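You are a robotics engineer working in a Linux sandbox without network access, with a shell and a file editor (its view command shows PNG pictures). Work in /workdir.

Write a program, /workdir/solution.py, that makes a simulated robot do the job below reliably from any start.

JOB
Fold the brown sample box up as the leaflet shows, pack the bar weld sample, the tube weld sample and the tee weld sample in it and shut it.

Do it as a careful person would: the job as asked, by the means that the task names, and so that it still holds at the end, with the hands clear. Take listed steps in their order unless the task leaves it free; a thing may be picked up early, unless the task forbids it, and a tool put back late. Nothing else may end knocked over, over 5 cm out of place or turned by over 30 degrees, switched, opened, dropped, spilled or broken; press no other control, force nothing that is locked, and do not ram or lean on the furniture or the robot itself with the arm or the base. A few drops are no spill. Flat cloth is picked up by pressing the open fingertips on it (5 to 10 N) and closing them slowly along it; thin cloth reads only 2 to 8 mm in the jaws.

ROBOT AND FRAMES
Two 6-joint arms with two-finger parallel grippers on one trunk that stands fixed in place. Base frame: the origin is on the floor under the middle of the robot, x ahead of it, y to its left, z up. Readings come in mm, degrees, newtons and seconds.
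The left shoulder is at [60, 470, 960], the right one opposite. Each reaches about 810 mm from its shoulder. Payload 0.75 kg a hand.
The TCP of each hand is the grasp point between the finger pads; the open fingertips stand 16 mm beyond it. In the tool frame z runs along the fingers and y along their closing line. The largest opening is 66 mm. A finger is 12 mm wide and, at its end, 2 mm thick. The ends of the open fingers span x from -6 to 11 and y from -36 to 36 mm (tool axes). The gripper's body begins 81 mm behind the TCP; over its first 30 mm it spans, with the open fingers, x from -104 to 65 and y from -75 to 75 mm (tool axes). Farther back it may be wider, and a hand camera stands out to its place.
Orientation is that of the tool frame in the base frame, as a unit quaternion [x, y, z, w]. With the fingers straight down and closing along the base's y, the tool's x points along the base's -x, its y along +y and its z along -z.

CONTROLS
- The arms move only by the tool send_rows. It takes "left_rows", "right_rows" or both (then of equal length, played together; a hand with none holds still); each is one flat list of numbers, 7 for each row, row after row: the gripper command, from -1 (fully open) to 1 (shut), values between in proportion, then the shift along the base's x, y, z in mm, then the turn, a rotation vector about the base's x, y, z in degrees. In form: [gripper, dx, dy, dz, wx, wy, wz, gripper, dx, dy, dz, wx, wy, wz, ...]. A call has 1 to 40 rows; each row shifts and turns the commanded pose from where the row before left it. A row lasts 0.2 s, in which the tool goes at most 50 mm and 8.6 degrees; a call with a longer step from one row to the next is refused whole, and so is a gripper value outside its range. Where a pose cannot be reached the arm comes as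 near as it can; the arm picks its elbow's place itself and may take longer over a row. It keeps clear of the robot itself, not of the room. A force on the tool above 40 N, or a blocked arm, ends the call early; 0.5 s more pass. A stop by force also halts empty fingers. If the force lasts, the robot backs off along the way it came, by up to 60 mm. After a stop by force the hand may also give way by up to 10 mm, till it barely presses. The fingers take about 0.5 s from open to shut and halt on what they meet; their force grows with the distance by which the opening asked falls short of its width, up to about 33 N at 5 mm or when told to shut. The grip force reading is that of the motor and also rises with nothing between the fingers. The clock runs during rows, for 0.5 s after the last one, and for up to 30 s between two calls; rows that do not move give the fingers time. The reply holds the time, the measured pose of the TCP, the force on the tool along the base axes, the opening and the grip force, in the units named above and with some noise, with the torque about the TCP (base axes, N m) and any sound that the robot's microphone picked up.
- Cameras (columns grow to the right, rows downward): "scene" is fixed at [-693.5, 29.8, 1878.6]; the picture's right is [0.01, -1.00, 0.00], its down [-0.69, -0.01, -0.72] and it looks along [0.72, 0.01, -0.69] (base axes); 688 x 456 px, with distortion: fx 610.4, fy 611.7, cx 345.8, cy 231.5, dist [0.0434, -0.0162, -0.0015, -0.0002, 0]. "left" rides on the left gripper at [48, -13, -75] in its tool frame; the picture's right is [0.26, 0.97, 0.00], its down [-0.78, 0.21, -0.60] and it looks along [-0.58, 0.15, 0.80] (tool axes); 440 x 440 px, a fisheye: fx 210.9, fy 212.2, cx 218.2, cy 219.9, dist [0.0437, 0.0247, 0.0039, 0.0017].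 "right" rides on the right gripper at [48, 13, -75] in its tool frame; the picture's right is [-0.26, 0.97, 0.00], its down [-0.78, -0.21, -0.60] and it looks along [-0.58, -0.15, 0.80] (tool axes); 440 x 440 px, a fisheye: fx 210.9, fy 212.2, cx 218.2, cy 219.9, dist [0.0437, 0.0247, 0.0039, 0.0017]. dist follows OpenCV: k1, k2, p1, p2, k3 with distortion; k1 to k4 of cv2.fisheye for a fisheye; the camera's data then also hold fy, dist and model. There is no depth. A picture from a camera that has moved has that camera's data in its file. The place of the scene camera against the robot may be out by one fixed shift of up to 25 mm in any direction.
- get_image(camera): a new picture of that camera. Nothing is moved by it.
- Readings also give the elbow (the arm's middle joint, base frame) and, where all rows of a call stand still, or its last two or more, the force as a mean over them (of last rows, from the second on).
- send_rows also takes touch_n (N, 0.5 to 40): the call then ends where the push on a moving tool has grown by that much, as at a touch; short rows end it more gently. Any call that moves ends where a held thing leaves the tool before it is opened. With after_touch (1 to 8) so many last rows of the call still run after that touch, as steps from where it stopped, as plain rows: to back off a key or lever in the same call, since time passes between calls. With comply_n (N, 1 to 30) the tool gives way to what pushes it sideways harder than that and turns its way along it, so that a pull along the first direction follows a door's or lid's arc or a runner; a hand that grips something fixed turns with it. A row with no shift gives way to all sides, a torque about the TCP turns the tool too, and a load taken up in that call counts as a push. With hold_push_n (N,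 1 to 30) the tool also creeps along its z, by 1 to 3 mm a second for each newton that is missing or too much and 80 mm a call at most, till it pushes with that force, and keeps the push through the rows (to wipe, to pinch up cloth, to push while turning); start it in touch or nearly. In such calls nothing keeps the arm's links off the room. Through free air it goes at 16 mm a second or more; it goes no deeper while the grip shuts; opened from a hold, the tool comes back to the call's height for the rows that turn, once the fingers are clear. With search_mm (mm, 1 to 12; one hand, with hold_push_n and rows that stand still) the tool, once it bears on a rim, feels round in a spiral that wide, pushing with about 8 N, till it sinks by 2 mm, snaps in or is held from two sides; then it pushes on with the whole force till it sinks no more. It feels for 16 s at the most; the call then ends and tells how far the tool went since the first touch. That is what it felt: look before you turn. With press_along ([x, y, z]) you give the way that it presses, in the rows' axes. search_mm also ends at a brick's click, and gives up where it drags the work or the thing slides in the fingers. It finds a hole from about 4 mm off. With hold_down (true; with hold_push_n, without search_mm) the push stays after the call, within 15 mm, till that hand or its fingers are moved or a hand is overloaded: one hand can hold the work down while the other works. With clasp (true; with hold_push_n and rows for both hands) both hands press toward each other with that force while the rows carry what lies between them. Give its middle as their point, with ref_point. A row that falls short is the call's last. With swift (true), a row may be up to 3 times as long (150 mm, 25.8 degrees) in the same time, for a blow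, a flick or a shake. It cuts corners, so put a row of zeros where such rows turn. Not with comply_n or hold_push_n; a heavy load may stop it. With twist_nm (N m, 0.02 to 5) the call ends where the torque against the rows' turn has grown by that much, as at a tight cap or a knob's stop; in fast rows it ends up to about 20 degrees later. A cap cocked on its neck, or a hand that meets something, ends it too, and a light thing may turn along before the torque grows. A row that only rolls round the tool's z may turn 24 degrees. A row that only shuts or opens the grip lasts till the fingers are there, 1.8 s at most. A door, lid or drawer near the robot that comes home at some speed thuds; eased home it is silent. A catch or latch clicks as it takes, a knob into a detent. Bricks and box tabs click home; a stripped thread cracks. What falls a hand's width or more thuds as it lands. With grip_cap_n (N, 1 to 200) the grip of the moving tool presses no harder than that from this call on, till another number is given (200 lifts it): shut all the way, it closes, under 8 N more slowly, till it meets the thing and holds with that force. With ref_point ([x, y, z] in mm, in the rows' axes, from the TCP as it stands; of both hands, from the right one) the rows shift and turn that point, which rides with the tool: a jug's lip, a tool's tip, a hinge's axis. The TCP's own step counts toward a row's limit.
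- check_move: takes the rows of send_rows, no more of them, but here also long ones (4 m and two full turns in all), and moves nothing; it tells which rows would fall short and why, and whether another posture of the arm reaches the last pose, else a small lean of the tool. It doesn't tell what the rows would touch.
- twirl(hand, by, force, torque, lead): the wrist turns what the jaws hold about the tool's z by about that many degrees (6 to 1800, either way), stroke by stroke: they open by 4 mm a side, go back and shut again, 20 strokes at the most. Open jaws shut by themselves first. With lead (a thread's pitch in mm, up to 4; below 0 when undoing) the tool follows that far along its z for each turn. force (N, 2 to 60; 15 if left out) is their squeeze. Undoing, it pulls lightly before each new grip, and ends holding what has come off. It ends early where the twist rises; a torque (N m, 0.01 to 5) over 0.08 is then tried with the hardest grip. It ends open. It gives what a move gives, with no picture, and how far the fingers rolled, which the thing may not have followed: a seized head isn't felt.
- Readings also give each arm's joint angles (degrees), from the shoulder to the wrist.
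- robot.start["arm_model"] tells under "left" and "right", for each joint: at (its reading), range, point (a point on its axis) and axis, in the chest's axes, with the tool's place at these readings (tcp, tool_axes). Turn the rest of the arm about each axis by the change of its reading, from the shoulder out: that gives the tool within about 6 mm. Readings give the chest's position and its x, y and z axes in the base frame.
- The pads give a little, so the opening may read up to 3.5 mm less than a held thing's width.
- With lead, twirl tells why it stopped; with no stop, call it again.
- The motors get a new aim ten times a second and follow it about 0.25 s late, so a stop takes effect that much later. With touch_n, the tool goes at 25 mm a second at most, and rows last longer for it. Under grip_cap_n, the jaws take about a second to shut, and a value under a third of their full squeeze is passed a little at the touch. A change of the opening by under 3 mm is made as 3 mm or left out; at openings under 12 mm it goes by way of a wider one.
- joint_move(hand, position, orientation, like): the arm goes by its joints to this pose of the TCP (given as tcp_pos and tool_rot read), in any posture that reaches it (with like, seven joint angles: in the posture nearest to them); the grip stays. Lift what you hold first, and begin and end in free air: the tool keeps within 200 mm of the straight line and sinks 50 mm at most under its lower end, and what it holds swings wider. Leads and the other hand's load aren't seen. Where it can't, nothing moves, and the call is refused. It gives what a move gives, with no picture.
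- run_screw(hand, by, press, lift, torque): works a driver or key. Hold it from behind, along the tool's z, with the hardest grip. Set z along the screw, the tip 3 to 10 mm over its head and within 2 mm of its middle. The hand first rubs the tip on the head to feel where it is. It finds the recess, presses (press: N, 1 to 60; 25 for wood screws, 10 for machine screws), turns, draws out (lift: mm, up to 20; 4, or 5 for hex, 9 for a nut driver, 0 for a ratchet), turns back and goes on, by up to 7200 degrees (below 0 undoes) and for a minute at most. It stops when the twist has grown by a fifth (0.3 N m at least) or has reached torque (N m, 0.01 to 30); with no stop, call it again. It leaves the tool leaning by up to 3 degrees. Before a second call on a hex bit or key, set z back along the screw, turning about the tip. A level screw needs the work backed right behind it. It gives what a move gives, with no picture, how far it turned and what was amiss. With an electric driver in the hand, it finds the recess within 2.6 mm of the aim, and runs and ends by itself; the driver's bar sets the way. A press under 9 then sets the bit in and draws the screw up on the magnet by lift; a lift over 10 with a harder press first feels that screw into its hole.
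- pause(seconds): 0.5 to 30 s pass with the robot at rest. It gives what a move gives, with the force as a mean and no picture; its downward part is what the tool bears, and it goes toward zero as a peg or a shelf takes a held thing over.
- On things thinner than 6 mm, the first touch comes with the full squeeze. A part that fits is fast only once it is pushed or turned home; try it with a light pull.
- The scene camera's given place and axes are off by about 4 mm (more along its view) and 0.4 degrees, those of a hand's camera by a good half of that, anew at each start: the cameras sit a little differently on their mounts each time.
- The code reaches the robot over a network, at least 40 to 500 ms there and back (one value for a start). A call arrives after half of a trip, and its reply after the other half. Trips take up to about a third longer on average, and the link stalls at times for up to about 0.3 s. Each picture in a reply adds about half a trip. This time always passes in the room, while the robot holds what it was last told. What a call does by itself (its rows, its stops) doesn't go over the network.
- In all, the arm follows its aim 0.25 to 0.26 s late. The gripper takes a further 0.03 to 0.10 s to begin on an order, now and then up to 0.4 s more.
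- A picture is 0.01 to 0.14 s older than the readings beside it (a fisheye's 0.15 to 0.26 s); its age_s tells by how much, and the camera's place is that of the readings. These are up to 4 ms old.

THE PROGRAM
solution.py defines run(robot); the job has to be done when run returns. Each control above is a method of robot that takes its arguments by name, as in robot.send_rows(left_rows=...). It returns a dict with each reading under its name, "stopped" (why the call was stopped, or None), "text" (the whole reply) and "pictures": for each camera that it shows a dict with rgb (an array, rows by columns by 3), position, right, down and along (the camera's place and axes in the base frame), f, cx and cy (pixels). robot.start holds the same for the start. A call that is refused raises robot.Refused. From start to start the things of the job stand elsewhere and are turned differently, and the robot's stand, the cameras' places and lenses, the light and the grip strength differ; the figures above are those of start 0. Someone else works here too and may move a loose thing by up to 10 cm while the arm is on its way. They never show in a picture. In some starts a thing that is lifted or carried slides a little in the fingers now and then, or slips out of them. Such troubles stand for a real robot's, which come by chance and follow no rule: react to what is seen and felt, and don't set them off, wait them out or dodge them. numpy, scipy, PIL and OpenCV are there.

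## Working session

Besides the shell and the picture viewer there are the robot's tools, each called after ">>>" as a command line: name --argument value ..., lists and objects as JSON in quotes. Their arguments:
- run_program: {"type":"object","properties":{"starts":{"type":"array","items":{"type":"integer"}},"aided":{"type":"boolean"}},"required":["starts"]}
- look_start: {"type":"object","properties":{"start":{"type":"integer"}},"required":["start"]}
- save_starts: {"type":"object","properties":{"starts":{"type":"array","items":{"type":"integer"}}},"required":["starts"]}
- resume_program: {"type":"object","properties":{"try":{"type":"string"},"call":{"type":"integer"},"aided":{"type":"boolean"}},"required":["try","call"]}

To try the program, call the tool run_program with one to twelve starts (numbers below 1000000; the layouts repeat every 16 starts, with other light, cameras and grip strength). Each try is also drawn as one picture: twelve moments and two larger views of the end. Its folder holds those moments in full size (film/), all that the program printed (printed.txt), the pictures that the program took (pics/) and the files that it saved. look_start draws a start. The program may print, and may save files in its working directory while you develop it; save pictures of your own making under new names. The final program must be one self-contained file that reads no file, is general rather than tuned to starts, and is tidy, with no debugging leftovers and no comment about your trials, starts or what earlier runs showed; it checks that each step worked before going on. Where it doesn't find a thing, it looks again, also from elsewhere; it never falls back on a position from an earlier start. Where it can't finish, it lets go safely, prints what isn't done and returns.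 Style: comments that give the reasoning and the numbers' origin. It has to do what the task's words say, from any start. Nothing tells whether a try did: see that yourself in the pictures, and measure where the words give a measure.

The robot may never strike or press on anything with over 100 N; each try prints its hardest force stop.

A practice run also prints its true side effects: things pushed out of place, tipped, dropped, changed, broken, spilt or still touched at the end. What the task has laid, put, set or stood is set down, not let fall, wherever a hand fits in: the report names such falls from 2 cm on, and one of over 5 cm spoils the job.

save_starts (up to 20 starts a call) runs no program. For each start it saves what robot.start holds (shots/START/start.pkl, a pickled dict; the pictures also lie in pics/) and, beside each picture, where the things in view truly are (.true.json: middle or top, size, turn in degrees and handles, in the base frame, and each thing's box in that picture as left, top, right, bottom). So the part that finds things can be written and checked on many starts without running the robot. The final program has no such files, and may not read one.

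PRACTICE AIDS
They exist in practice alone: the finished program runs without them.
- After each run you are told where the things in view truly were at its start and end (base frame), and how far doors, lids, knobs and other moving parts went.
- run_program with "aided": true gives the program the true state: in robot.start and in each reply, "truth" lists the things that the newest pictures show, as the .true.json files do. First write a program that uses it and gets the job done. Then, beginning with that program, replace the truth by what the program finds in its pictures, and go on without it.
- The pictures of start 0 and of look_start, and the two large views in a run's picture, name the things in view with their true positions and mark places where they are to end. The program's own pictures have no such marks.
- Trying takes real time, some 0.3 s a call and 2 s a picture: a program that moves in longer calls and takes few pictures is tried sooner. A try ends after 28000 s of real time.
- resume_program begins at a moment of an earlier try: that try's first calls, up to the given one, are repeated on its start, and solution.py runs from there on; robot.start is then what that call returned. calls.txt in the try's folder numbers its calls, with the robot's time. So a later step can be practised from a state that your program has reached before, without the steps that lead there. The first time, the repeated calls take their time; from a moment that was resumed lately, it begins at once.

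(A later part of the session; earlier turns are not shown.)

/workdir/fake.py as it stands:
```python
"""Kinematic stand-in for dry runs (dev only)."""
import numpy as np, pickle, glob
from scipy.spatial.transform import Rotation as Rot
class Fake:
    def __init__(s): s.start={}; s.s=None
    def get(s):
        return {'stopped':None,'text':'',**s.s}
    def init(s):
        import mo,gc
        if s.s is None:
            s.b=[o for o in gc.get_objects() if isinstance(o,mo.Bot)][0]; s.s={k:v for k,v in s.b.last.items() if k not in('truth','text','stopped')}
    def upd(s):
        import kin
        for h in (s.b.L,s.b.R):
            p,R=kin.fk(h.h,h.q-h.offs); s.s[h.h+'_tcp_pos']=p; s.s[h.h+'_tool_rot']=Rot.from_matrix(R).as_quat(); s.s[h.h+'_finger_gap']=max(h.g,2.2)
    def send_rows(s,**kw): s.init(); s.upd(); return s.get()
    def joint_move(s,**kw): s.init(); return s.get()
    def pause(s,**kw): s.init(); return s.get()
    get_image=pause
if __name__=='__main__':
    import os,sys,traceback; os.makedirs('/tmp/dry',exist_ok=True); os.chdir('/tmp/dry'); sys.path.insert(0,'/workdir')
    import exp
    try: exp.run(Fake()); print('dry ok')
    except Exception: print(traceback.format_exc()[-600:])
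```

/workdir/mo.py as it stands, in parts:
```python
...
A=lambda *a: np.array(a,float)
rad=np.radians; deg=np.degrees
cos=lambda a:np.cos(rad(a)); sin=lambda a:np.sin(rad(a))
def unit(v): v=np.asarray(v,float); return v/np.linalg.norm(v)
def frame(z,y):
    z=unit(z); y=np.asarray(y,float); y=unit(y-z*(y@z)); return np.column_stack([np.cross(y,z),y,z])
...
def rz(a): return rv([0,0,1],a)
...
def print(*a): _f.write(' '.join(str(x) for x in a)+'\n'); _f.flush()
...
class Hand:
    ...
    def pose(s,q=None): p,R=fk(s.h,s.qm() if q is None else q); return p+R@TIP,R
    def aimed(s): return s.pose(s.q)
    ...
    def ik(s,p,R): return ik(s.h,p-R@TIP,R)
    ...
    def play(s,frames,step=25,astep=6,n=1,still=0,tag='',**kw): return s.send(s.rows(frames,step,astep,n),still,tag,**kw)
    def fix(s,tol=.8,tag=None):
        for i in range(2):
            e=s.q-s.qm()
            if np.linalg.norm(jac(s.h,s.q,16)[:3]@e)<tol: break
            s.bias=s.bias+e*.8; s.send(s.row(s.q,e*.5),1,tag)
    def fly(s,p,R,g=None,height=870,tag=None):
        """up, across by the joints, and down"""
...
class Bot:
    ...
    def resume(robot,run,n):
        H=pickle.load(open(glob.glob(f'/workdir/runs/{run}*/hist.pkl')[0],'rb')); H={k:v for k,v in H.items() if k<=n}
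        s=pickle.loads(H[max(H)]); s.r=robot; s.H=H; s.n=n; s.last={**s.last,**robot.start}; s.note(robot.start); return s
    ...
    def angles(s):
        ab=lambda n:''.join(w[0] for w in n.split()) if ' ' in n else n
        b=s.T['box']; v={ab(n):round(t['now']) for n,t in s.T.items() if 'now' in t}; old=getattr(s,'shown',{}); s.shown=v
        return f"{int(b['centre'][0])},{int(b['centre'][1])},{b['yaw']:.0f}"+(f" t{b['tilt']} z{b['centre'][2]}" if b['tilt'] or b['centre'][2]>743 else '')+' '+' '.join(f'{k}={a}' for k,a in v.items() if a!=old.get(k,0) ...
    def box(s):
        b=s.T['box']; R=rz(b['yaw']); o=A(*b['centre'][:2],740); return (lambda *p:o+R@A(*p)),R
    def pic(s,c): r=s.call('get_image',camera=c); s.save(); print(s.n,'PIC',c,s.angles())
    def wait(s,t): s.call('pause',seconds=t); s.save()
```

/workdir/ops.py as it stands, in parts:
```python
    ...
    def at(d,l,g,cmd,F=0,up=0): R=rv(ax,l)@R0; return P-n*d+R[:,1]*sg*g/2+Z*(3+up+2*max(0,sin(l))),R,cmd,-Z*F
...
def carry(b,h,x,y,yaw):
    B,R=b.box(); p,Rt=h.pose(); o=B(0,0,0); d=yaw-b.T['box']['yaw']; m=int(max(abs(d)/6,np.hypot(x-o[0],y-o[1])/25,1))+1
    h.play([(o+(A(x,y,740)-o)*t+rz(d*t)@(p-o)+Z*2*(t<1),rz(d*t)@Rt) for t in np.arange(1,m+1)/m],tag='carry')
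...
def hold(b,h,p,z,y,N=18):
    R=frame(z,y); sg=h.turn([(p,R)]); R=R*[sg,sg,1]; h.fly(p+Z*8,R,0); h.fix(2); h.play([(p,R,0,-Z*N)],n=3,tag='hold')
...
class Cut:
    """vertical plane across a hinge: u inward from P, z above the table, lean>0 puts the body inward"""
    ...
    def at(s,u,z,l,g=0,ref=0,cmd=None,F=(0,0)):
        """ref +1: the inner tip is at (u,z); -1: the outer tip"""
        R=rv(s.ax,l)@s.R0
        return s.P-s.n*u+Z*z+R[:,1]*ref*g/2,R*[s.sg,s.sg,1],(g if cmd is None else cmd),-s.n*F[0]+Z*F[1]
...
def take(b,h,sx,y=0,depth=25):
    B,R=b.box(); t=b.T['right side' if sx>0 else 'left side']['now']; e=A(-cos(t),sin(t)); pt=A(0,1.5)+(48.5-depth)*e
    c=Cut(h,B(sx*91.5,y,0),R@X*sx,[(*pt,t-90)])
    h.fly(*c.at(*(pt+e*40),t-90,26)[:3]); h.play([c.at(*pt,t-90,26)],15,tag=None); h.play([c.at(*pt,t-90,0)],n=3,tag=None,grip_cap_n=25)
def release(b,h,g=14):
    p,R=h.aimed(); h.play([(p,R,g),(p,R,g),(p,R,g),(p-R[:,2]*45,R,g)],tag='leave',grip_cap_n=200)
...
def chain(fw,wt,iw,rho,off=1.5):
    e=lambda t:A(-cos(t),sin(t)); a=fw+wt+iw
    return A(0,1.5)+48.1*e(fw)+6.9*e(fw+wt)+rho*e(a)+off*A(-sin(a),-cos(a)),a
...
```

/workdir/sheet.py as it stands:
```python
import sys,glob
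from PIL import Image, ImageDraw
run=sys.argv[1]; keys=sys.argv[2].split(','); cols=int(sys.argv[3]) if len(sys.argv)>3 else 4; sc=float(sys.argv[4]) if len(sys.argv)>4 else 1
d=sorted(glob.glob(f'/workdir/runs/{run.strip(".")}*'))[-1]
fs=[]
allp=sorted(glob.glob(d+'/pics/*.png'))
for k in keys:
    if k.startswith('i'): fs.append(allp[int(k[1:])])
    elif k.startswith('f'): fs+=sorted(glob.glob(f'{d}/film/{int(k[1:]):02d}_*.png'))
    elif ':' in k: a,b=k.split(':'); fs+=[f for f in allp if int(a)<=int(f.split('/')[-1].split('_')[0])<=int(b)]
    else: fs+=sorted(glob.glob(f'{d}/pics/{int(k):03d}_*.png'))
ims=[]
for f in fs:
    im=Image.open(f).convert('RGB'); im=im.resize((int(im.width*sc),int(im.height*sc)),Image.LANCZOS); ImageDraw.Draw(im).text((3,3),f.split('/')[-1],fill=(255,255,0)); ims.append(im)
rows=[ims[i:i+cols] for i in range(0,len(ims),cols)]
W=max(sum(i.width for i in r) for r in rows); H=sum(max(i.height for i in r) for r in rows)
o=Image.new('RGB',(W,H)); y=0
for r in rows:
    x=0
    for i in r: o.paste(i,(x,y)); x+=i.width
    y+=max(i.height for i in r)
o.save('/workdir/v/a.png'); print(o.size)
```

```bash
cd /workdir
cat maps.py; cat dev.py; python3 maps.py | cut -c1-220; ls v
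```

```text
import json,glob,pickle,numpy as np,cv2
from dev import *; from an3 import HALF; from kin import Rz
tiles=[]
for s in [0,3,4,6,10,11,14,5,1,2,7,8,9,12,13,15]:
    c=load(glob.glob(f'shots/{s}/pics/*scene.png')[0]); T={}
    for f in glob.glob(f'shots/{s}/pics/*.true.json'):
        for t in json.load(open(f))['things']: T[t['name']]=t
    res=3.6; im=ortho(c,[450,130,740],[0,-1,0],[1,0,0],1400,900,res).copy()
    px=lambda p:(int((130-p[1])/res+700/res),int((450-p[0])/res+450/res))
    b=T['brown sample box']; P=np.r_[HALF,HALF[::-1]*[-1,1]]@Rz(np.radians(b['yaw']))[:2,:2].T+b['centre'][:2]
    cv2.polylines(im,[np.array([px(p) for p in P])],True,(255,255,0))
    for n,t in T.items():
        if 'weld' in n or n=='leaflet':
            w,d=t['size'][:2]; Q=np.array([(-w,-d),(w,-d),(w,d),(-w,d)])/2@Rz(np.radians(t['yaw']))[:2,:2].T+t['centre'][:2]
            cv2.polylines(im,[np.array([px(p) for p in Q])],True,(255,0,0) if 'weld' in n else (255,0,255))
    for sh in ((60,470),(60,-470)): cv2.circle(im,px(sh),int(580/res),(0,255,0))
    cv2.line(im,px((195,800)),px((195,-600)),(0,255,255)); cv2.putText(im,str(s),(3,18),0,.7,(255,255,0),2); tiles.append(im)
    print(s,b['centre'][:2],b['yaw'],[(n[:4],t['centre'][:2],t['yaw']) for n,t in T.items() if 'weld' in n or n=='leaflet'])
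Image.fromarray(np.vstack([np.hstack(tiles[i:i+4]) for i in range(0,16,4)])).save('v/a.png')
"""Development helpers (not used by the final program)."""
import numpy as np, cv2, json, pickle
from PIL import Image
def load(p):
    c=json.load(open(p[:-4]+'.json')); c={k:(np.array(v) if isinstance(v,list) else v) for k,v in c.items()}
    c['rgb']=np.array(Image.open(p).convert('RGB')); return c
def project(c,P):
    P=np.asarray(P,float); d=P-c['position']
    x,y,z=d@c['right'],d@c['down'],d@c['along']; k=c['dist']
    if c['model']=='fisheye':
        r=np.hypot(x,y)+1e-9; t=np.arctan2(r,z); t2=t*t
        s=t*(1+t2*(k[0]+t2*(k[1]+t2*(k[2]+t2*k[3]))))/r; u,v=x*s,y*s
    else:
        a,b=x/z,y/z; r2=a*a+b*b; s=1+r2*(k[0]+r2*(k[1]+r2*k[4]))
        u=a*s+2*k[2]*a*b+k[3]*(r2+2*a*a); v=b*s+k[2]*(r2+2*b*b)+2*k[3]*a*b
    return np.stack([u*c['f']+c['cx'],v*c['fy']+c['cy']],-1)
def ortho(c,o,ex,ey,w,h,res):
    U,V=np.meshgrid((np.arange(int(w/res))+.5)*res-w/2,h/2-(np.arange(int(h/res))+.5)*res)
    P=np.array(o)+U[...,None]*np.array(ex)+V[...,None]*np.array(ey)
    m=project(c,P).astype(np.float32)
    return cv2.remap(c['rgb'],m[...,0],m[...,1],cv2.INTER_CUBIC)
0 [283.0, 299.0] -118.0 [('bar ', [558.0, 15.0], 141.0), ('tube', [570.0, -138.0], -153.0), ('tee ', [372.0, 21.0], -37.0)]
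3 [321.0, 294.0] 45.0 [('bar ', [582.0, 143.0], 106.0), ('tube', [545.0, 249.0], 34.0), ('tee ', [452.0, -155.0], -48.0), ('leaf', [606.0, 467.0], -55.0)]
4 [380.0, 250.0] 71.0 [('bar ', [409.0, -130.0], 116.0), ('tube', [552.0, -5.0], -60.0), ('tee ', [602.0, -158.0], -4.0)]
6 [352.0, 190.0] 49.0 [('bar ', [613.0, -79.0], -22.0), ('tube', [525.0, -29.0], 65.0), ('tee ', [419.0, -110.0], -42.0)]
10 [433.0, 253.0] 26.0 [('bar ', [548.0, 21.0], -129.0), ('tube', [452.0, -31.0], -51.0), ('tee ', [618.0, 71.0], 143.0)]
11 [302.0, 171.0] 51.0 [('bar ', [596.0, -97.0], 4.0), ('tube', [395.0, -86.0], -46.0), ('tee ', [481.0, -150.0], -67.0)]
14 [424.0, 208.0] 27.0 [('bar ', [385.0, -89.0], 5.0), ('tube', [510.0, -32.0], 75.0), ('tee ', [646.0, 136.0], 55.0)]
5 [324.0, 59.0] -24.0 [('bar ', [313.0, -291.0], -168.0), ('tube', [298.0, -203.0], 168.0), ('tee ', [554.0, -235.0], 178.0)]
1 [388.0, 59.0] 1.0 [('bar ', [589.0, -182.0], -49.0), ('tube', [497.0, -300.0], -108.0), ('tee ', [334.0, -276.0], -48.0)]
2 [468.0, 6.0] -8.0 [('bar ', [605.0, -251.0], 0.0), ('tube', [627.0, -157.0], -109.0), ('tee ', [462.0, -240.0], -28.0)]
7 [474.0, 31.0] 12.0 [('bar ', [509.0, -228.0], 30.0), ('tube', [392.0, -259.0], 177.0), ('tee ', [554.0, -343.0], -90.0)]
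8 [462.0, 74.0] -11.0 [('bar ', [601.0, -328.0], 69.0), ('tube', [398.0, -207.0], 180.0), ('tee ', [522.0, -233.0], -79.0)]
9 [430.0, 42.0] 2.0 [('bar ', [401.0, -226.0], -79.0), ('tube', [325.0, -355.0], 122.0), ('tee ', [524.0, -385.0], 137.0)]
12 [466.0, 16.0] 3.0 [('bar ', [317.0, -193.0], -50.0), ('tube', [539.0, -382.0], 159.0), ('tee ', [305.0, -298.0], 79.0)]
13 [397.0, -6.0] -5.0 [('bar ', [304.0, -328.0], 88.0), ('tube', [341.0, -233.0], 131.0), ('tee ', [527.0, -316.0], -174.0)]
15 [436.0, 19.0] 22.0 [('bar ', [364.0, -335.0], -7.0), ('tube', [495.0, -231.0], -89.0), ('tee ', [558.0, -277.0], -66.0)]
a.png
l0.png
left0.png
left1.png
right0.png
right1.png
scene0.png
scene1.png
scene2.png
scene3.png
```

View /workdir/v/a.png

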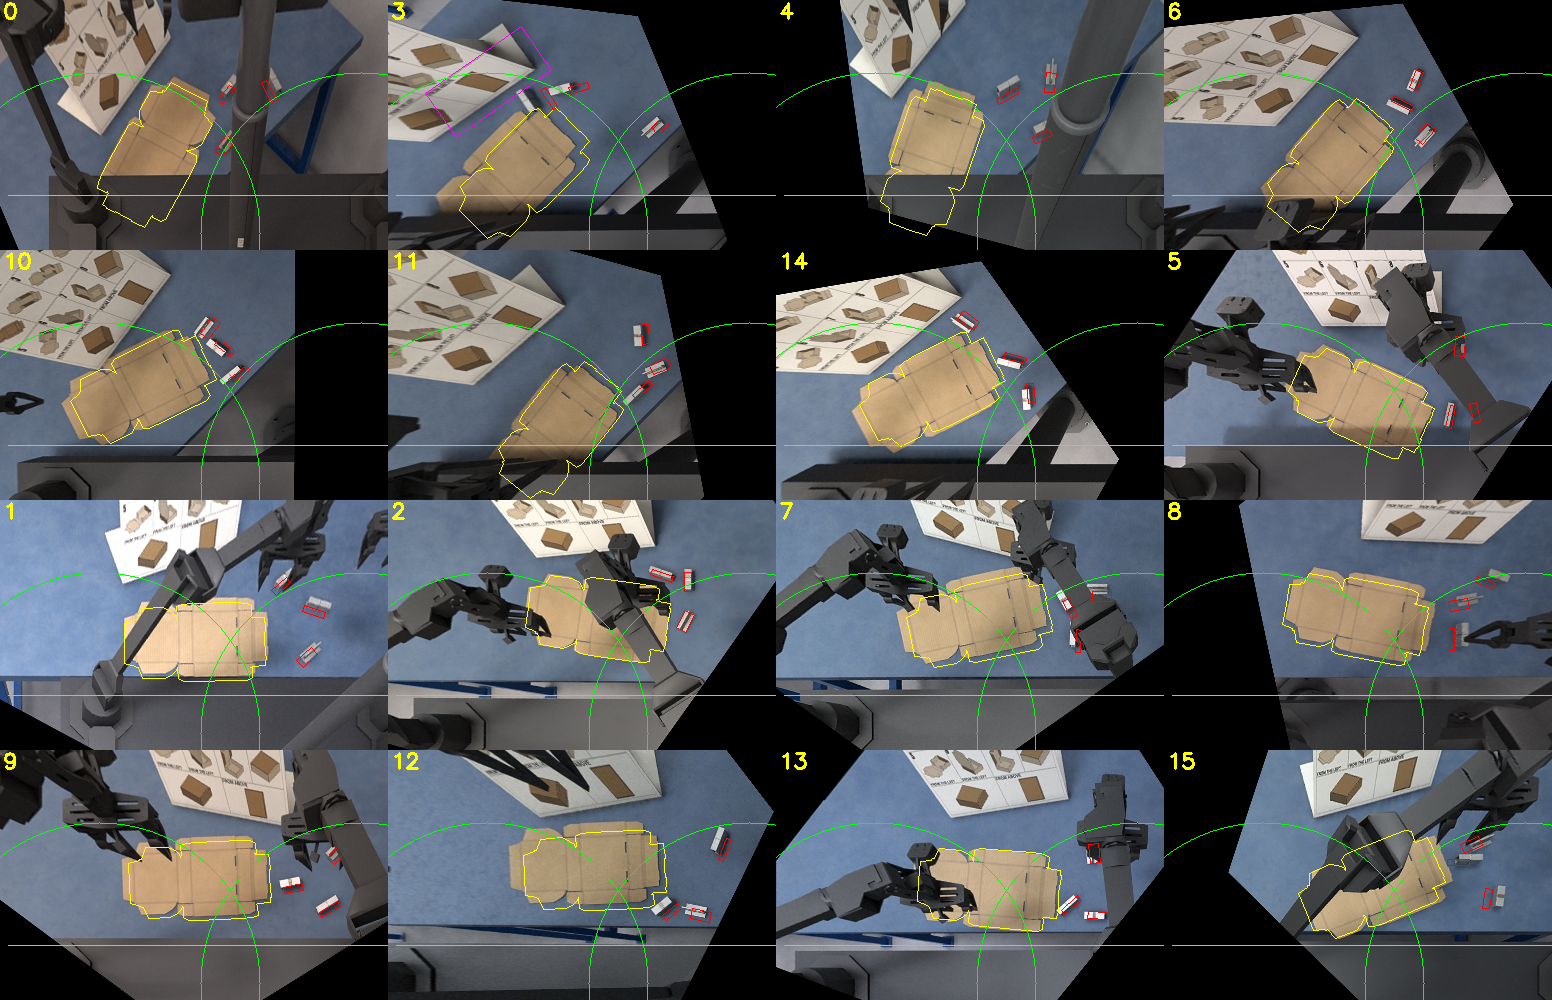

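```bash
cd /workdir; cat >> ops.py <<'E'
def roll3(b,h,x=0):
    B,R=b.box(); f0,w0,i0=[b.T[k]['now'] for k in ('front wall','wall top','inner wall')]
    c=Cut(h,B(x,-81.5,0),-R@Y,[(0,85,0),(-5,50,-28),(8,15,0)])
    wall=lambda fw,r,off=1.5:A(0,1.5)+r*A(-cos(fw),sin(fw))+off*A(-sin(fw),-cos(fw))
    def one(fw,wt,iw,rho,l,F,g=66): return c.at(*chain(fw,wt,iw,rho)[0],l,g,1,F=F)
    def two(fw,wt,iw,rho,r,F,off=2.5):
        a=chain(fw,wt,iw,rho)[0]; d=a-wall(fw,r,off); return c.at(*a,-deg(np.arctan2(d[1],d[0])),np.linalg.norm(d),1,F=F)
    def lin(f,k0,k1,n,F0,F1): return [f(*(A(*k0)+(A(*k1)-A(*k0))*t),A(*F0)+(A(*F1)-A(*F0))*t) for t in np.arange(1,n+1)/n]
    p,Rt,g,_=one(f0,w0,i0,44,10,(0,0)); p=p-R@Y*6
    h.fly(p+Z*25,Rt,66); h.play([(p,Rt)],tag=None); h.fix()
    h.play(lin(one,(f0,w0,i0,44,10),(60,6,106,40,-20),9,(0,0),(0,-3)),tag='flat')
    h.play([two(60,6,106,40,38,(0,-3))],n=4,tag='touch')
    h.play(lin(two,(60,6,106,40,38),(75,8,112,40,38),5,(0,-3),(2,-4)),tag='75')
    h.play(lin(two,(75,8,112,40,38),(90,12,118,40,33),5,(2,-4),(2,-4)),tag='90')
    h.play(lin(two,(90,12,118,40,33),(90,28,122,39,21),5,(2,-4),(1,-6)),tag='down')
    h.play(lin(two,(90,28,122,39,21),(90,48,122,38,16),5,(1,-6),(0,-5)),tag='in')
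    h.play([c.at(3,17,0,0)],n=5,tag='squeeze',grip_cap_n=25); return c
def lean_to(h,a,p,az=0):
    """tool leaning by a toward its shoulder, camera below"""
    r=rz(az)@unit((p-SH[h.h])*[1,1,0]); return frame(r*sin(a)-Z*cos(a),np.cross(Z,r))
E
cat > exp.py <<'E'
from ops import *
def run(robot):
    b=Bot.resume(robot,'026',282); h=b.L; r=b.R
    take(b,h,1); carry(b,h,385,215,10); release(b,h); b.pic('left')
    if not robot.start: b.T['box']['centre']=[385,215,741]; b.T['box']['yaw']=10
    c=roll3(b,h,35); b.wait(2); print(b.angles()); b.pic('left'); B,R=b.box(); print(h.pose()[1].T@(R@X))
    p=B(-68,-73,56); Rt=lean_to(r,40,p); print(deg(r.ik(p,Rt)))
    r.fly(p+Z*12,Rt,0); r.fix()
    for F in (0,10,16,22,28): r.play([(p,Rt,0,-Z*F)],n=3,still=4,tag=f'F{F}')
    b.pic('left'); b.pic('scene')
    h.play([(None,None,11)],n=3,still=4,tag='11'); b.pic('left')
E
python3 fake.py; tail -22 /tmp/dry/out.txt | grep -v err
```

```text
dir/mo.py", line 61, in play
    def play(s,frames,step=25,astep=6,n=1,still=0,tag='',**kw): return s.send(s.rows(frames,step,astep,n),still,tag,**kw)
                                                                              ~~~~~~^^^^^^^^^^^^^^^^^^^^^
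  File "/workdir/mo.py", line 49, in rows
    if not okq(q): raise RuntimeError(f'unreachable {s.h} {p0+(p-p0)*t} {None if q is None else deg(q)}')
                   ^^^^^^^^^^^^^^^^^^^^^^^^^^^^^^^^^^^^^^^^^^^^^^^^^^^^^^^^^^^^^^^^^^^^^^^^^^^^^^^^^^^^^^
RuntimeError: unreachable left [434.4 136.6 784.8] [-48.8  73.8  20.8  19.  114.8 -55.3]

290 PIC left 393,386,-2 
```

```bash
cd /workdir; sed -i 's/385,215/375,245/g; s/roll3(b,h,35)/roll3(b,h,30)/' exp.py; python3 fake.py; tail -22 /tmp/dry/out.txt | grep -v err
```

```text
dry ok
290 PIC left 393,386,-2 
375,245,10 
301 PIC left 375,245,10 
[-1.  0.  0.]
[67.6 53.  62.7  0.  24.3 -0. ]
308 PIC left 375,245,10 
309 PIC scene 375,245,10 
311 PIC left 375,245,10 
```

>>> resume_program --try "026_start1" --call 282 --aided true

```text
start 1: the program ran to its end; ended at 539 s after 33 calls; force stops 2, the hardest at 42 N; side effects: wj box roll is still touched; wj box inner is still touched; picture: runs/035_start1/film.png
truly, at the start (base frame, mm): brown sample box middle [388.0, 59.0, 741.0], turned 1.0 degrees; bar weld sample middle [589.0, -182.0, 748.0], turned -49.0 degrees; brown sample box inside top [388.0, 60.0, 743.0], turned 1.0 degrees; tube weld sample middle [497.0, -300.0, 750.0], turned -108.0 degrees; tee weld sample middle [334.0, -276.0, 750.0], turned -48.0 degrees; brown sample box left side middle [272.0, 57.0, 741.0], turned to 0.0 degrees (shut 90.0, open 0.0); brown sample box left front ear middle [274.0, -51.0, 741.0], turned to -0.0 degrees (shut 90.0, open 0.0); brown sample box front wall middle [390.0, -47.0, 741.0], turned to -0.0 degrees (shut 90.0, open 0.0); brown sample box wall top middle [390.0, -75.0, 741.0], turned to -0.0 degrees (shut 90.0,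 open 0.0); brown sample box inner wall middle [390.0, -101.0, 741.0], turned to 0.0 degrees (shut 90.0, open 0.0); brown sample box left back ear middle [271.0, 162.0, 741.0], turned to 0.0 degrees (shut 90.0, open 0.0); brown sample box back wall middle [386.0, 164.0, 741.0], turned to -0.0 degrees (shut 90.0, open 0.0); brown sample box right side middle [504.0, 60.0, 741.0], turned to 0.0 degrees (shut 90.0, open 0.0); brown sample box right front ear middle [505.0, -47.0, 741.0], turned to -0.0 degrees (shut 90.0, open 0.0); brown sample box left lid wing middle [279.0, 266.0, 741.0], turned to 0.0 degrees (shut 90.0, open 0.0); brown sample box right back ear middle [502.0, 166.0, 741.0], turned to 0.0 degrees (shut 90.0, open 0.0)
truly, at the end (base frame, mm): brown sample box middle [385.0, 246.0, 763.0], turned 11.0 degrees; bar weld sample middle [589.0, -182.0, 748.0], turned -49.0 degrees; brown sample box inside top [385.0, 247.0, 765.0], turned 11.0 degrees; tube weld sample middle [497.0, -300.0, 750.0], turned -108.0 degrees; tee weld sample middle [334.0, -276.0, 750.0], turned -48.0 degrees; brown sample box wall top middle [403.0, 151.0, 790.0], turned to 8.1 degrees (shut 90.0, open 0.0); brown sample box inner wall middle [399.0, 172.0, 784.0], turned to 125.1 degrees (shut 90.0, open 0.0); brown sample box front wall middle [401.0, 160.0, 764.0], turned to 85.1 degrees (shut 90.0, open 0.0); brown sample box right side middle [476.0, 256.0, 786.0], turned to 89.7 degrees (shut 90.0, open 0.0); brown sample box left side middle [296.0, 223.0, 786.0], turned to 89.8 degrees (shut 90.0, open 0.0); brown sample box right back ear middle [436.0, 328.0, 807.0], turned to 83.5 degrees (shut 90.0, open 0.0); brown sample box left back ear middle [308.0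, 304.0, 807.0], turned to 84.6 degrees (shut 90.0, open 0.0); brown sample box back wall middle [366.0, 346.0, 790.0], turned to -2.6 degrees (shut 90.0, open 0.0); brown sample box lid middle [348.0, 443.0, 809.0], turned to -1.9 degrees (shut 90.0, open 0.0); leaflet middle [735.0, 221.0, 873.0], turned -70.0 degrees; brown sample box right lid wing middle [451.0, 466.0, 810.0], turned to 0.6 degrees (shut 90.0, open 0.0)
truly, parts that move: brown sample box left side turns from 90 (shut) to 0 (open) degrees: 0 at the start, 0 to 90.8 on the way, 89.8 at the end; brown sample box left front ear turns from 90 (shut) to 0 (open) degrees: -0 at the start, -0 to 107.5 on the way, 89.2 at the end; brown sample box front wall turns from 90 (shut) to 0 (open) degrees: -0 at the start, -0 to 85.1 on the way, 85.1 at the end; brown sample box wall top turns from 90 (shut) to 0 (open) degrees: -0 at the start, -0 to 8.1 on the way, 8.1 at the end; brown sample box inner wall turns from 90 (shut) to 0 (open) degrees: 0 at the start, 0 to 125.1 on the way, 125.1 at the end; brown sample box left back ear turns from 90 (shut) to 0 (open) degrees: 0 at the start, 0 to 84.7 on the way, 84.6 at the end; brown sample box back wall turns from 90 (shut) to 0 (open) degrees: -0 at the start, -2.6 to 0.1 on the way, -2.6 at the end; brown sample box right side turns from 90 (shut) to 0 (open) degrees: 0 at the start, 0 to 92.2 on the way, 89.7 at the end
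```

```bash
cd /workdir; ./o; python3 sheet.py 035 i-3,i-2,i-1 3 1
```

```text
288 l carry err [1.3 0.9 -0.3] 0d F [-8 8 5] gap 1.7 | 376,247,9 fw=50 iw=73 rfe=85
289 l leave err [-1.1 1.2 -3.6] 1d F [0 -1 -5] gap 13.7 | 376,247,9 
290 PIC left 376,247,9 
295 l flat err [1.5 -0.1 2.6] 0d F [-8 12 8] gap 66.1 | 375,248,9 fw=53 wt=5 iw=107 rs=83 rfe=86
296 l touch err [1.8 0.0 -0.8] 1d F [-9 14 4] gap 41.2 | 375,249,9 ls=86 lfe=91 fw=57 wt=6 iw=110 rs=85 rfe=93
297 l 75 err [0.9 2.4 2.6] 1d F [5 -10 1] gap 39.2 | 375,250,9 ls=91 lfe=108 fw=74 iw=111 rs=92 rfe=111
298 l 90 err [0.8 -5.1 16.6] 1d F [-1 -6 16] gap 40.6 | 375,251,9 ls=88 lfe=88 fw=76 wt=5 iw=112 rfe=112
STOP stopped in row 5 (left hand): the force on the tool passed its limit a
299 l down err [0.0 0.0 0.] 0d F [5 -7 4] gap 28.3 | 377,250,10 wt=6 iw=111 rfe=111
STOP stopped in row 6 (left hand): the force on the tool passed its limit a
300 l in err [0.0 0.0 0.] 0d F [2 -3 0] gap 26.0 | 380,248,10 ls=89 lfe=89 fw=77 wt=7 iw=115 rs=91 rfe=94
301 l squeeze err [9.3 -11.1 35.2] 4d F [-9 11 26] gap 12.6 | 382,249,11 t6 z751.0 ls=90 fw=80 wt=8 iw=118 bw=-1 rs=90 rfe=89
383,248,11 t8 z752.0 fw=81 iw=119
303 PIC left 383,248,11 t8 z752.0 
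[-1.0 0.0 0.]
[66.9 54.2 60.2 -0.0 25.5 0.0 ]
SHORT ['right hand out of reach, approached as far as the arm can: row 19 (row 19: the arm would meet the other arm; short by 34.0 mm and 3.0 degrees)']
SHORT ['right hand out of reach, approached as far as the arm can: row 1 (row 1: the arm would meet the other arm; short by 28.0 mm and 1.0 degrees)']
307 r F0 err [-3.0 -20.5 19.1] 1d F [1 1 4] gap 0.0 | 384,247,10 t11 z757.0 fw=82 iw=121
308 r F10 err [-13.4 -36.2 -8.4] 4d F [0 0 3] gap 0.0 | 385,247,11 t12 z758.0 fw=83 iw=122
309 r F16 err [-19.7 -46.1 -26.3] 6d F [-2 -1 4] gap 0.0 | 385,246,11 t12 z759.0 
310 r F22 err [-26.4 -56.5 -42.4] 9d F [-2 -1 4] gap 0.0 | 385,246,11 t13 z760.0 fw=84 iw=123
311 r F28 err [-31.6 -63.2 -53.4] 10d F [3 6 7] gap 0.0 | 385,246,11 t14 z761.0 
312 PIC left 385,246,11 t14 z761.0 
313 PIC scene 385,246,11 t14 z761.0 iw=124
314 l 11 err [12.1 -16.0 34.1] 5d F [-3 4 20] gap 12.3 | 385,246,11 t15 z763.0 fw=85 iw=125 bw=-3 lid=-2
315 PIC left 385,246,11 t15 z763.0 
(1568, 456)
```

View /workdir/v/a.png

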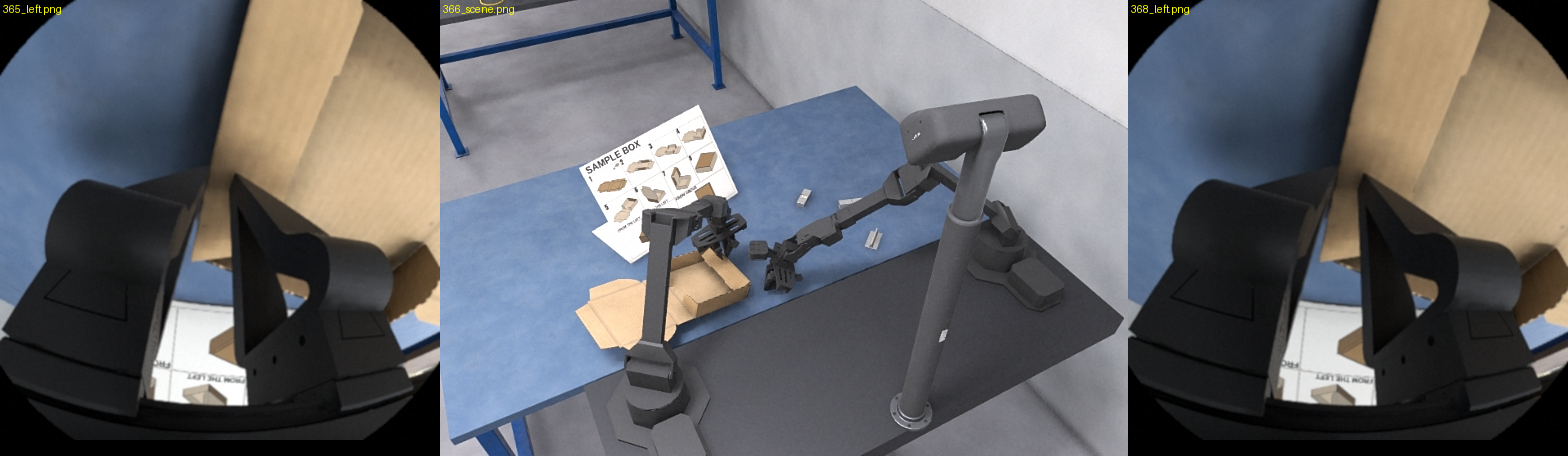

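```bash
cd /workdir
cat >> ops.py <<'E'
def roll6(b,h,r,xr=-50,xl=45,l=-65):
    B,R=b.box(); t=b.T['front wall']['now']
    hold(b,h,B(20,15,3),R@A(0,-.45,-1),R@Y,18); B,R=b.box()
    u0=-27/np.tan(rad(t))-10
    c=Cut(r,B(xr,-81.5,0),-R@Y,[(u0,50,l),(10,40,l)]); at=lambda u,z,g,F=(0,0),cmd=None:c.at(u,z,l,g,-1,cmd,F)
    print(deg(r.ik(*at(0,27,28)[:2])))
    r.fly(*at(u0-25,30,66)[:3],height=860); r.play([at(u0,26,66)],tag=None); r.fix()
    r.play([at(-12,29,66,(2,0)),at(-4,29,66,(3,0))],5,still=2,tag='push')
    r.play([at(-3,28,29,(3,-2))],n=6,tag='over'); r.play([at(-3,28,29,(2,-14))],n=3,still=2,tag='press')
    p,Rt=h.aimed(); h.play([(p+Z*3,Rt)],n=2,tag='unload'); 
    k=Cut(h,B(xl,-81.5,0),-R@Y,[(45,70,25),(8,14,30)])
    def tip(wt,iw,F,rho=38): p,a=chain(90,wt,iw,rho,3); return k.at(*p,25+5*(a-200)/70,0,F=F*A(sin(a),cos(a)))
    h.play([k.at(75,70,25)],tag=None); h.play([k.at(38,58,25)],tag=None); h.fix()
    h.play([tip(8,110,0),tip(12,118,3),tip(18,122,4)],5,tag='down')
    h.play([tip(30,123,5),tip(42,123,7)],4,tag='in'); h.play([tip(60,120,8)],3,still=3,tag='in2'); b.pic(h.h)
    for F in (20,26): r.play([at(-3,26,29,(3,-F))],n=3,still=4,tag=f'F{F}')
    b.pic(h.h); b.pic('scene')
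E
cat > exp.py <<'E'
from ops import *
def run(robot):
    b=Bot.resume(robot,'035',290); h=b.L; r=b.R
    roll6(b,h,r)
E
python3 fake.py; tail -22 /tmp/dry/out.txt | grep -v err
```

```text
dry ok
[ 54.8  63.   62.   92.4  39.2 -25.5]
304 PIC left 376,247,9 
307 PIC left 376,247,9 
308 PIC scene 376,247,9 
```

>>> resume_program --try "035_start1" --call 290 --aided true

```text
start 1: the program ran to its end; ended at 533 s after 22 calls; force stops 0; side effects: wj box front is still touched; wj box inner is still touched; picture: runs/036_start1/film.png
truly, at the start (base frame, mm): brown sample box middle [388.0, 59.0, 741.0], turned 1.0 degrees; bar weld sample middle [589.0, -182.0, 748.0], turned -49.0 degrees; brown sample box inside top [388.0, 60.0, 743.0], turned 1.0 degrees; tube weld sample middle [497.0, -300.0, 750.0], turned -108.0 degrees; tee weld sample middle [334.0, -276.0, 750.0], turned -48.0 degrees; brown sample box left side middle [272.0, 57.0, 741.0], turned to 0.0 degrees (shut 90.0, open 0.0); brown sample box left front ear middle [274.0, -51.0, 741.0], turned to -0.0 degrees (shut 90.0, open 0.0); brown sample box front wall middle [390.0, -47.0, 741.0], turned to -0.0 degrees (shut 90.0, open 0.0); brown sample box wall top middle [390.0, -75.0, 741.0], turned to -0.0 degrees (shut 90.0, open 0.0); brown sample box inner wall middle [390.0, -101.0, 741.0], turned to 0.0 degrees (shut 90.0, open 0.0); brown sample box left back ear middle [271.0, 162.0, 741.0], turned to 0.0 degrees (shut 90.0, open 0.0); brown sample box back wall middle [386.0, 164.0, 741.0], turned to -0.0 degrees (shut 90.0, open 0.0); brown sample box right side middle [504.0, 60.0, 741.0], turned to 0.0 degrees (shut 90.0, open 0.0); brown sample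 box right front ear middle [505.0, -47.0, 741.0], turned to -0.0 degrees (shut 90.0, open 0.0); brown sample box left lid wing middle [279.0, 266.0, 741.0], turned to 0.0 degrees (shut 90.0, open 0.0); brown sample box right back ear middle [502.0, 166.0, 741.0], turned to 0.0 degrees (shut 90.0, open 0.0)
truly, at the end (base frame, mm): brown sample box middle [389.0, 237.0, 745.0], turned 2.0 degrees; bar weld sample middle [589.0, -182.0, 748.0], turned -49.0 degrees; brown sample box inside top [389.0, 238.0, 747.0], turned 2.0 degrees; tube weld sample middle [497.0, -300.0, 750.0], turned -108.0 degrees; tee weld sample middle [334.0, -276.0, 750.0], turned -48.0 degrees; brown sample box inner wall middle [391.0, 167.0, 774.0], turned to 124.7 degrees (shut 90.0, open 0.0); brown sample box wall top middle [391.0, 155.0, 792.0], turned to 32.1 degrees (shut 90.0, open 0.0); brown sample box front wall middle [391.0, 154.0, 766.0], turned to 90.4 degrees (shut 90.0, open 0.0); brown sample box right side middle [482.0, 238.0, 769.0], turned to 86.9 degrees (shut 90.0, open 0.0); brown sample box left side middle [296.0, 233.0, 769.0], turned to 86.9 degrees (shut 90.0, open 0.0); brown sample box right back ear middle [453.0, 318.0, 775.0], turned to 83.6 degrees (shut 90.0, open 0.0); brown sample box back wall middle [386.0, 342.0, 750.0], turned to -1.4 degrees (shut 90.0, open 0.0); brown sample box left back ear middle [321.0, 314.0, 775.0], turned to 84.7 degrees (shut 90.0, open 0.0); brown sample box lid middle [384.0, 443.0, 752.0], turned to -0.5 degrees (shut 90.0, open 0.0); brown sample box right lid wing middle [489.0, 448.0, 752.0], turned to 0.6 degrees (shut 90.0, open 0.0); leaflet middle [735.0, 221.0, 873.0], turned -70.0 degrees
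truly, parts that move: brown sample box left side turns from 90 (shut) to 0 (open) degrees: 0 at the start, 0 to 86.9 on the way, 86.9 at the end; brown sample box left front ear turns from 90 (shut) to 0 (open) degrees: -0 at the start, -0 to 89.9 on the way, 89.8 at the end; brown sample box front wall turns from 90 (shut) to 0 (open) degrees: -0 at the start, -0 to 90.4 on the way, 90.4 at the end; brown sample box wall top turns from 90 (shut) to 0 (open) degrees: -0 at the start, -0 to 32.1 on the way, 32.1 at the end; brown sample box inner wall turns from 90 (shut) to 0 (open) degrees: 0 at the start, 0 to 125.4 on the way, 124.7 at the end; brown sample box left back ear turns from 90 (shut) to 0 (open) degrees: 0 at the start, 0 to 84.7 on the way, 84.7 at the end; brown sample box back wall turns from 90 (shut) to 0 (open) degrees: -0 at the start, -1.4 to 0.1 on the way, -1.4 at the end; brown sample box right side turns from 90 (shut) to 0 (open) degrees: 0 at the start, 0 to 86.9 on the way, 86.9 at the end
```

```bash
cd /workdir; ./o; python3 sheet.py 036 i-3,i-2,i-1 3 1
```

```text
292 l hold err [-1.3 2.5 0.5] 0d F [-2 4 30] gap 0.0 | 376,247,9 
[54.8 63.0 62.0 92.4 39.2 -25.5]
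297 r push err [1.1 -2.6 -0.1] 0d F [-11 -14 6] gap 65.8 | 376,247,9 lfe=88 fw=82 wt=3 iw=80 rfe=88
298 r over err [0.4 0.2 1.9] 0d F [1 -1 5] gap 29.4 | 376,247,9 lfe=90 fw=89 iw=89 rfe=90
299 r press err [0.5 -2.0 -3.2] 1d F [1 3 16] gap 31.1 | 376,247,9 lfe=89 fw=88 wt=7 iw=109 rfe=89
300 l unload err [-0.8 3.1 -1.9] 0d F [5 -3 -7] gap 0.0 | 376,247,9 iw=110 rs=83
305 l down err [2.0 0.7 2.3] 0d F [-6 7 8] gap 0.0 | 377,246,9 t1 z743.0 ls=84 lfe=90 fw=90 wt=10 iw=122 bw=-1 rs=84 rfe=90
306 l in err [4.2 -1.9 5.8] 1d F [-5 10 9] gap 0.0 | 385,239,4 t1 z743.0 ls=86 wt=22 rs=86
307 l in2 err [4.7 -2.3 6.4] 1d F [-4 8 7] gap 0.0 | 388,237,2 t3 z745.0 wt=28 iw=125
308 PIC left 388,237,2 t3 z745.0 
309 r F20 err [1.6 -4.1 -4.8] 1d F [-5 -11 26] gap 32.8 | 389,237,2 t3 z746.0 ls=87 wt=29 rs=87
310 r F26 err [1.6 -3.8 -5.4] 1d F [-2 -5 29] gap 33.6 | 389,237,2 t3 z745.0 wt=32
311 PIC left 389,237,2 t3 z745.0 
312 PIC scene 389,237,2 t3 z745.0 
(1568, 456)
```

View /workdir/v/a.png

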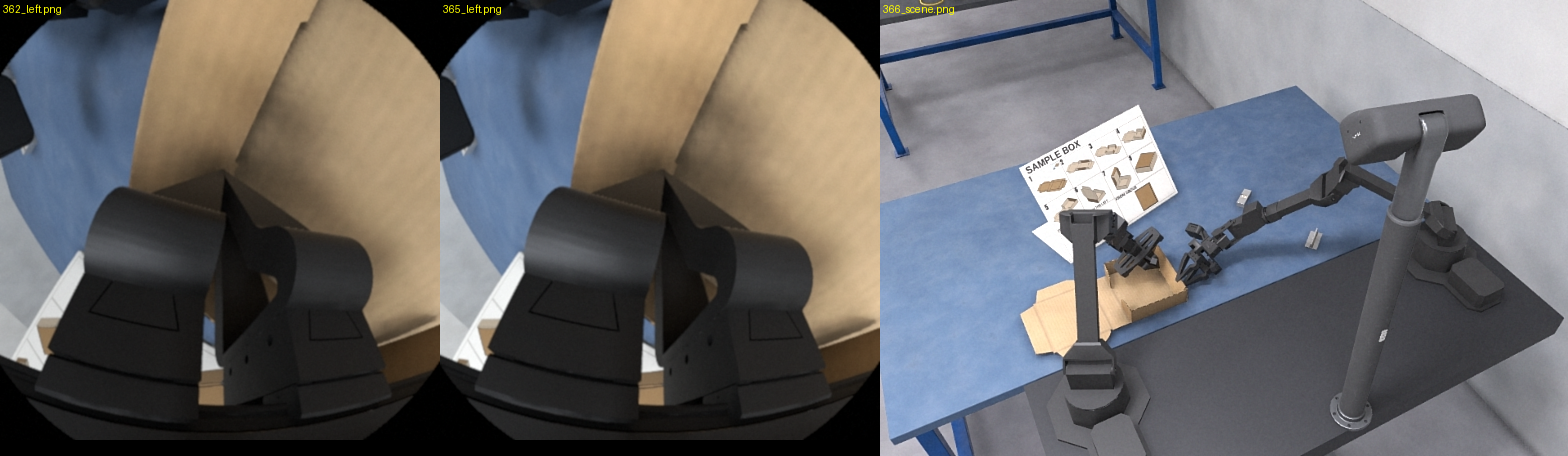

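```bash
cd /workdir; cat > exp.py <<'E'
from ops import *
def run(robot):
    b=Bot.resume(robot,'036',300); h=b.L; r=b.R; B,R=b.box(); l=-65
    c=Cut(r,B(-50,-81.5,0),-R@Y,[(-30,50,l),(10,40,l)]); at=lambda u,z,g,F=(0,0),cmd=None:c.at(u,z,l,g,-1,cmd,F)
    k=Cut(h,B(62,-81.5,0),-R@Y,[(20,70,0),(8,14,10)]); a=lambda u,z,l,g,F=(0,0),cmd=None:k.at(u,z,l,g,1,cmd,F)
    print(k.at(0,0,0)[1].T@(R@X))
    p,Rt=h.aimed(); h.play([(p+Z*70,Rt)],tag=None); h.play([a(50,75,5,50),a(38,62,0,50)],tag='above'); h.fix()
    h.play([a(38,42,0,48),a(35,32,0,42,(0,-4)),a(26,22,0,31,(0,-6))],4,tag='down')
    h.play([a(16,16,3,21,(0,-6))],n=4,tag='in'); h.play([a(8,14,6,12,(0,-4),0)],n=5,still=2,tag='squeeze',grip_cap_n=20); b.pic('left')
    for F in (14,20,26,32): r.play([at(-5,26,29,(3,-F))],n=3,still=5,tag=f'F{F}')
    b.pic('left'); h.play([(None,None,0,h.F)],n=3,still=4,tag='cap8',grip_cap_n=8)
    h.play([(None,None,16,h.F)],n=3,still=4,tag='16');  b.pic('left'); b.pic('scene')
E
python3 fake.py; tail -22 /tmp/dry/out.txt | grep -v err
```

```text
dry ok
[-1. -0.  0.]
306 PIC left 376,247,9 
311 PIC left 376,247,9 
314 PIC left 376,247,9 
315 PIC scene 376,247,9 
```

>>> resume_program --try "036_start1" --call 300 --aided true

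```text
start 1: the program ran to its end; ended at 546 s after 17 calls; force stops 0; side effects: wj box roll is still touched; wj box inner is still touched; picture: runs/037_start1/film.png
truly, at the start (base frame, mm): brown sample box middle [388.0, 59.0, 741.0], turned 1.0 degrees; bar weld sample middle [589.0, -182.0, 748.0], turned -49.0 degrees; brown sample box inside top [388.0, 60.0, 743.0], turned 1.0 degrees; tube weld sample middle [497.0, -300.0, 750.0], turned -108.0 degrees; tee weld sample middle [334.0, -276.0, 750.0], turned -48.0 degrees; brown sample box left side middle [272.0, 57.0, 741.0], turned to 0.0 degrees (shut 90.0, open 0.0); brown sample box left front ear middle [274.0, -51.0, 741.0], turned to -0.0 degrees (shut 90.0, open 0.0); brown sample box front wall middle [390.0, -47.0, 741.0], turned to -0.0 degrees (shut 90.0, open 0.0); brown sample box wall top middle [390.0, -75.0, 741.0], turned to -0.0 degrees (shut 90.0, open 0.0); brown sample box inner wall middle [390.0, -101.0, 741.0], turned to 0.0 degrees (shut 90.0, open 0.0); brown sample box left back ear middle [271.0, 162.0, 741.0], turned to 0.0 degrees (shut 90.0, open 0.0); brown sample box back wall middle [386.0, 164.0, 741.0], turned to -0.0 degrees (shut 90.0, open 0.0); brown sample box right side middle [504.0, 60.0, 741.0], turned to 0.0 degrees (shut 90.0, open 0.0); brown sample box right front ear middle [505.0, -47.0, 741.0], turned to -0.0 degrees (shut 90.0, open 0.0); brown sample box left lid wing middle [279.0, 266.0, 741.0], turned to 0.0 degrees (shut 90.0, open 0.0); brown sample box right back ear middle [502.0, 166.0, 741.0], turned to 0.0 degrees (shut 90.0, open 0.0)
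truly, at the end (base frame, mm): brown sample box middle [376.0, 243.0, 742.0], turned 9.0 degrees; bar weld sample middle [589.0, -182.0, 748.0], turned -49.0 degrees; brown sample box inside top [376.0, 245.0, 743.0], turned 9.0 degrees; tee weld sample middle [334.0, -276.0, 750.0], turned -48.0 degrees; brown sample box wall top middle [389.0, 165.0, 791.0], turned to 61.1 degrees (shut 90.0, open 0.0); brown sample box front wall middle [390.0, 162.0, 766.0], turned to 89.6 degrees (shut 90.0, open 0.0); brown sample box inner wall middle [388.0, 171.0, 769.0], turned to 110.8 degrees (shut 90.0, open 0.0); brown sample box right side middle [468.0, 258.0, 766.0], turned to 87.9 degrees (shut 90.0, open 0.0); brown sample box left side middle [285.0, 228.0, 766.0], turned to 87.9 degrees (shut 90.0, open 0.0); brown sample box right back ear middle [428.0, 334.0, 767.0], turned to 83.6 degrees (shut 90.0, open 0.0); brown sample box left back ear middle [299.0, 312.0, 767.0], turned to 84.7 degrees (shut 90.0, open 0.0); brown sample box back wall middle [359.0, 347.0, 742.0], turned to -0.3 degrees (shut 90.0, open 0.0); leaflet middle [735.0, 221.0, 873.0], turned -70.0 degrees; brown sample box right lid wing middle [447.0, 467.0, 742.0], turned to 0.5 degrees (shut 90.0, open 0.0); brown sample box lid middle [343.0, 447.0, 742.0], turned to 0.2 degrees (shut 90.0, open 0.0); brown sample box left lid wing middle [239.0, 433.0, 742.0], turned to 0.4 degrees (shut 90.0, open 0.0)
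truly, parts that move: brown sample box left side turns from 90 (shut) to 0 (open) degrees: 0 at the start, 0 to 88 on the way, 87.9 at the end; brown sample box left front ear turns from 90 (shut) to 0 (open) degrees: -0 at the start, -0 to 90 on the way, 89.6 at the end; brown sample box front wall turns from 90 (shut) to 0 (open) degrees: -0 at the start, -0 to 90.6 on the way, 89.6 at the end; brown sample box wall top turns from 90 (shut) to 0 (open) degrees: -0 at the start, -0 to 61.1 on the way, 61.1 at the end; brown sample box inner wall turns from 90 (shut) to 0 (open) degrees: 0 at the start, 0 to 125.2 on the way, 110.8 at the end; brown sample box left back ear turns from 90 (shut) to 0 (open) degrees: 0 at the start, 0 to 84.7 on the way, 84.7 at the end; brown sample box back wall turns from 90 (shut) to 0 (open) degrees: -0 at the start, -1.5 to 0.1 on the way, -0.3 at the end; brown sample box right side turns from 90 (shut) to 0 (open) degrees: 0 at the start, 0 to 88 on the way, 87.9 at the end
```

```bash
cd /workdir; ./o; python3 sheet.py 037 i-3,i-2,i-1 3 1
```

```text
[-1.0 -0.0 0.]
302 l above err [-1.9 0.1 -3.3] 0d F [-7 8 1] gap 49.8 | 376,247,9 iw=111
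STOP stopped in row 12 (left hand): the held thing left the tool; the comma
305 l down err [0.0 0.0 0.] 0d F [1 -1 2] gap 31.4 | 377,245,9 t1 z743.0 ls=86 lfe=90 fw=90 wt=20 iw=123 bw=-2 rs=86 rfe=90
306 l in err [-0.0 0.5 3.9] 0d F [0 -1 6] gap 22.4 | 378,245,9 t1 z743.0 ls=87 wt=31 iw=125 bw=-1 rs=87
307 l squeeze err [0.9 -1.6 5.6] 1d F [8 -10 -5] gap 13.4 | 379,244,8 fw=91 wt=47 iw=124 bw=0
308 PIC left 379,244,9 wt=48
309 r F14 err [0.5 0.5 -1.3] 1d F [1 0 0] gap 29.1 | 378,245,9 ls=88 wt=57 iw=122 rs=88
310 r F20 err [0.0 -0.1 -2.1] 1d F [2 4 4] gap 30.2 | 377,245,10 wt=59 iw=121
311 r F26 err [-0.2 -0.6 -2.4] 1d F [9 11 8] gap 30.8 | 377,245,10 fw=90 iw=120
312 r F32 err [-1.1 -2.0 -2.9] 1d F [4 8 14] gap 31.6 | 376,244,10 
313 PIC left 376,244,10 
314 l cap8 err [-0.6 -2.3 5.8] 1d F [3 -7 -5] gap 9.5 | 376,244,10 wt=60 iw=119
315 l 16 err [-0.1 -2.4 5.6] 1d F [2 -3 0] gap 16.8 | 376,243,9 wt=61 iw=111
316 PIC left 376,243,9 
317 PIC scene 376,243,9 rlw=0
(1568, 456)
```

```bash
cd /workdir; cat > exp.py <<'E'
from ops import *
def run(robot):
    b=Bot.resume(robot,'037',314); h=b.L; r=b.R; B,R=b.box()
    p,Rt=r.aimed()
    for F in (38,44,50,56):
        if not r.play([(p,Rt,29,-Z*F+R@Y*4)],n=3,still=5,tag=f'F{F}'): break
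        print(b.T['wall top']['now'],b.T['inner wall']['now'],b.T['front wall']['now'])
    b.pic('left'); b.wait(3); print(b.angles())
    h.play([(None,None,16,h.F)],n=3,still=4,tag='16');  b.pic('left'); b.pic('scene')
E
python3 fake.py
```

```text
dry ok
```

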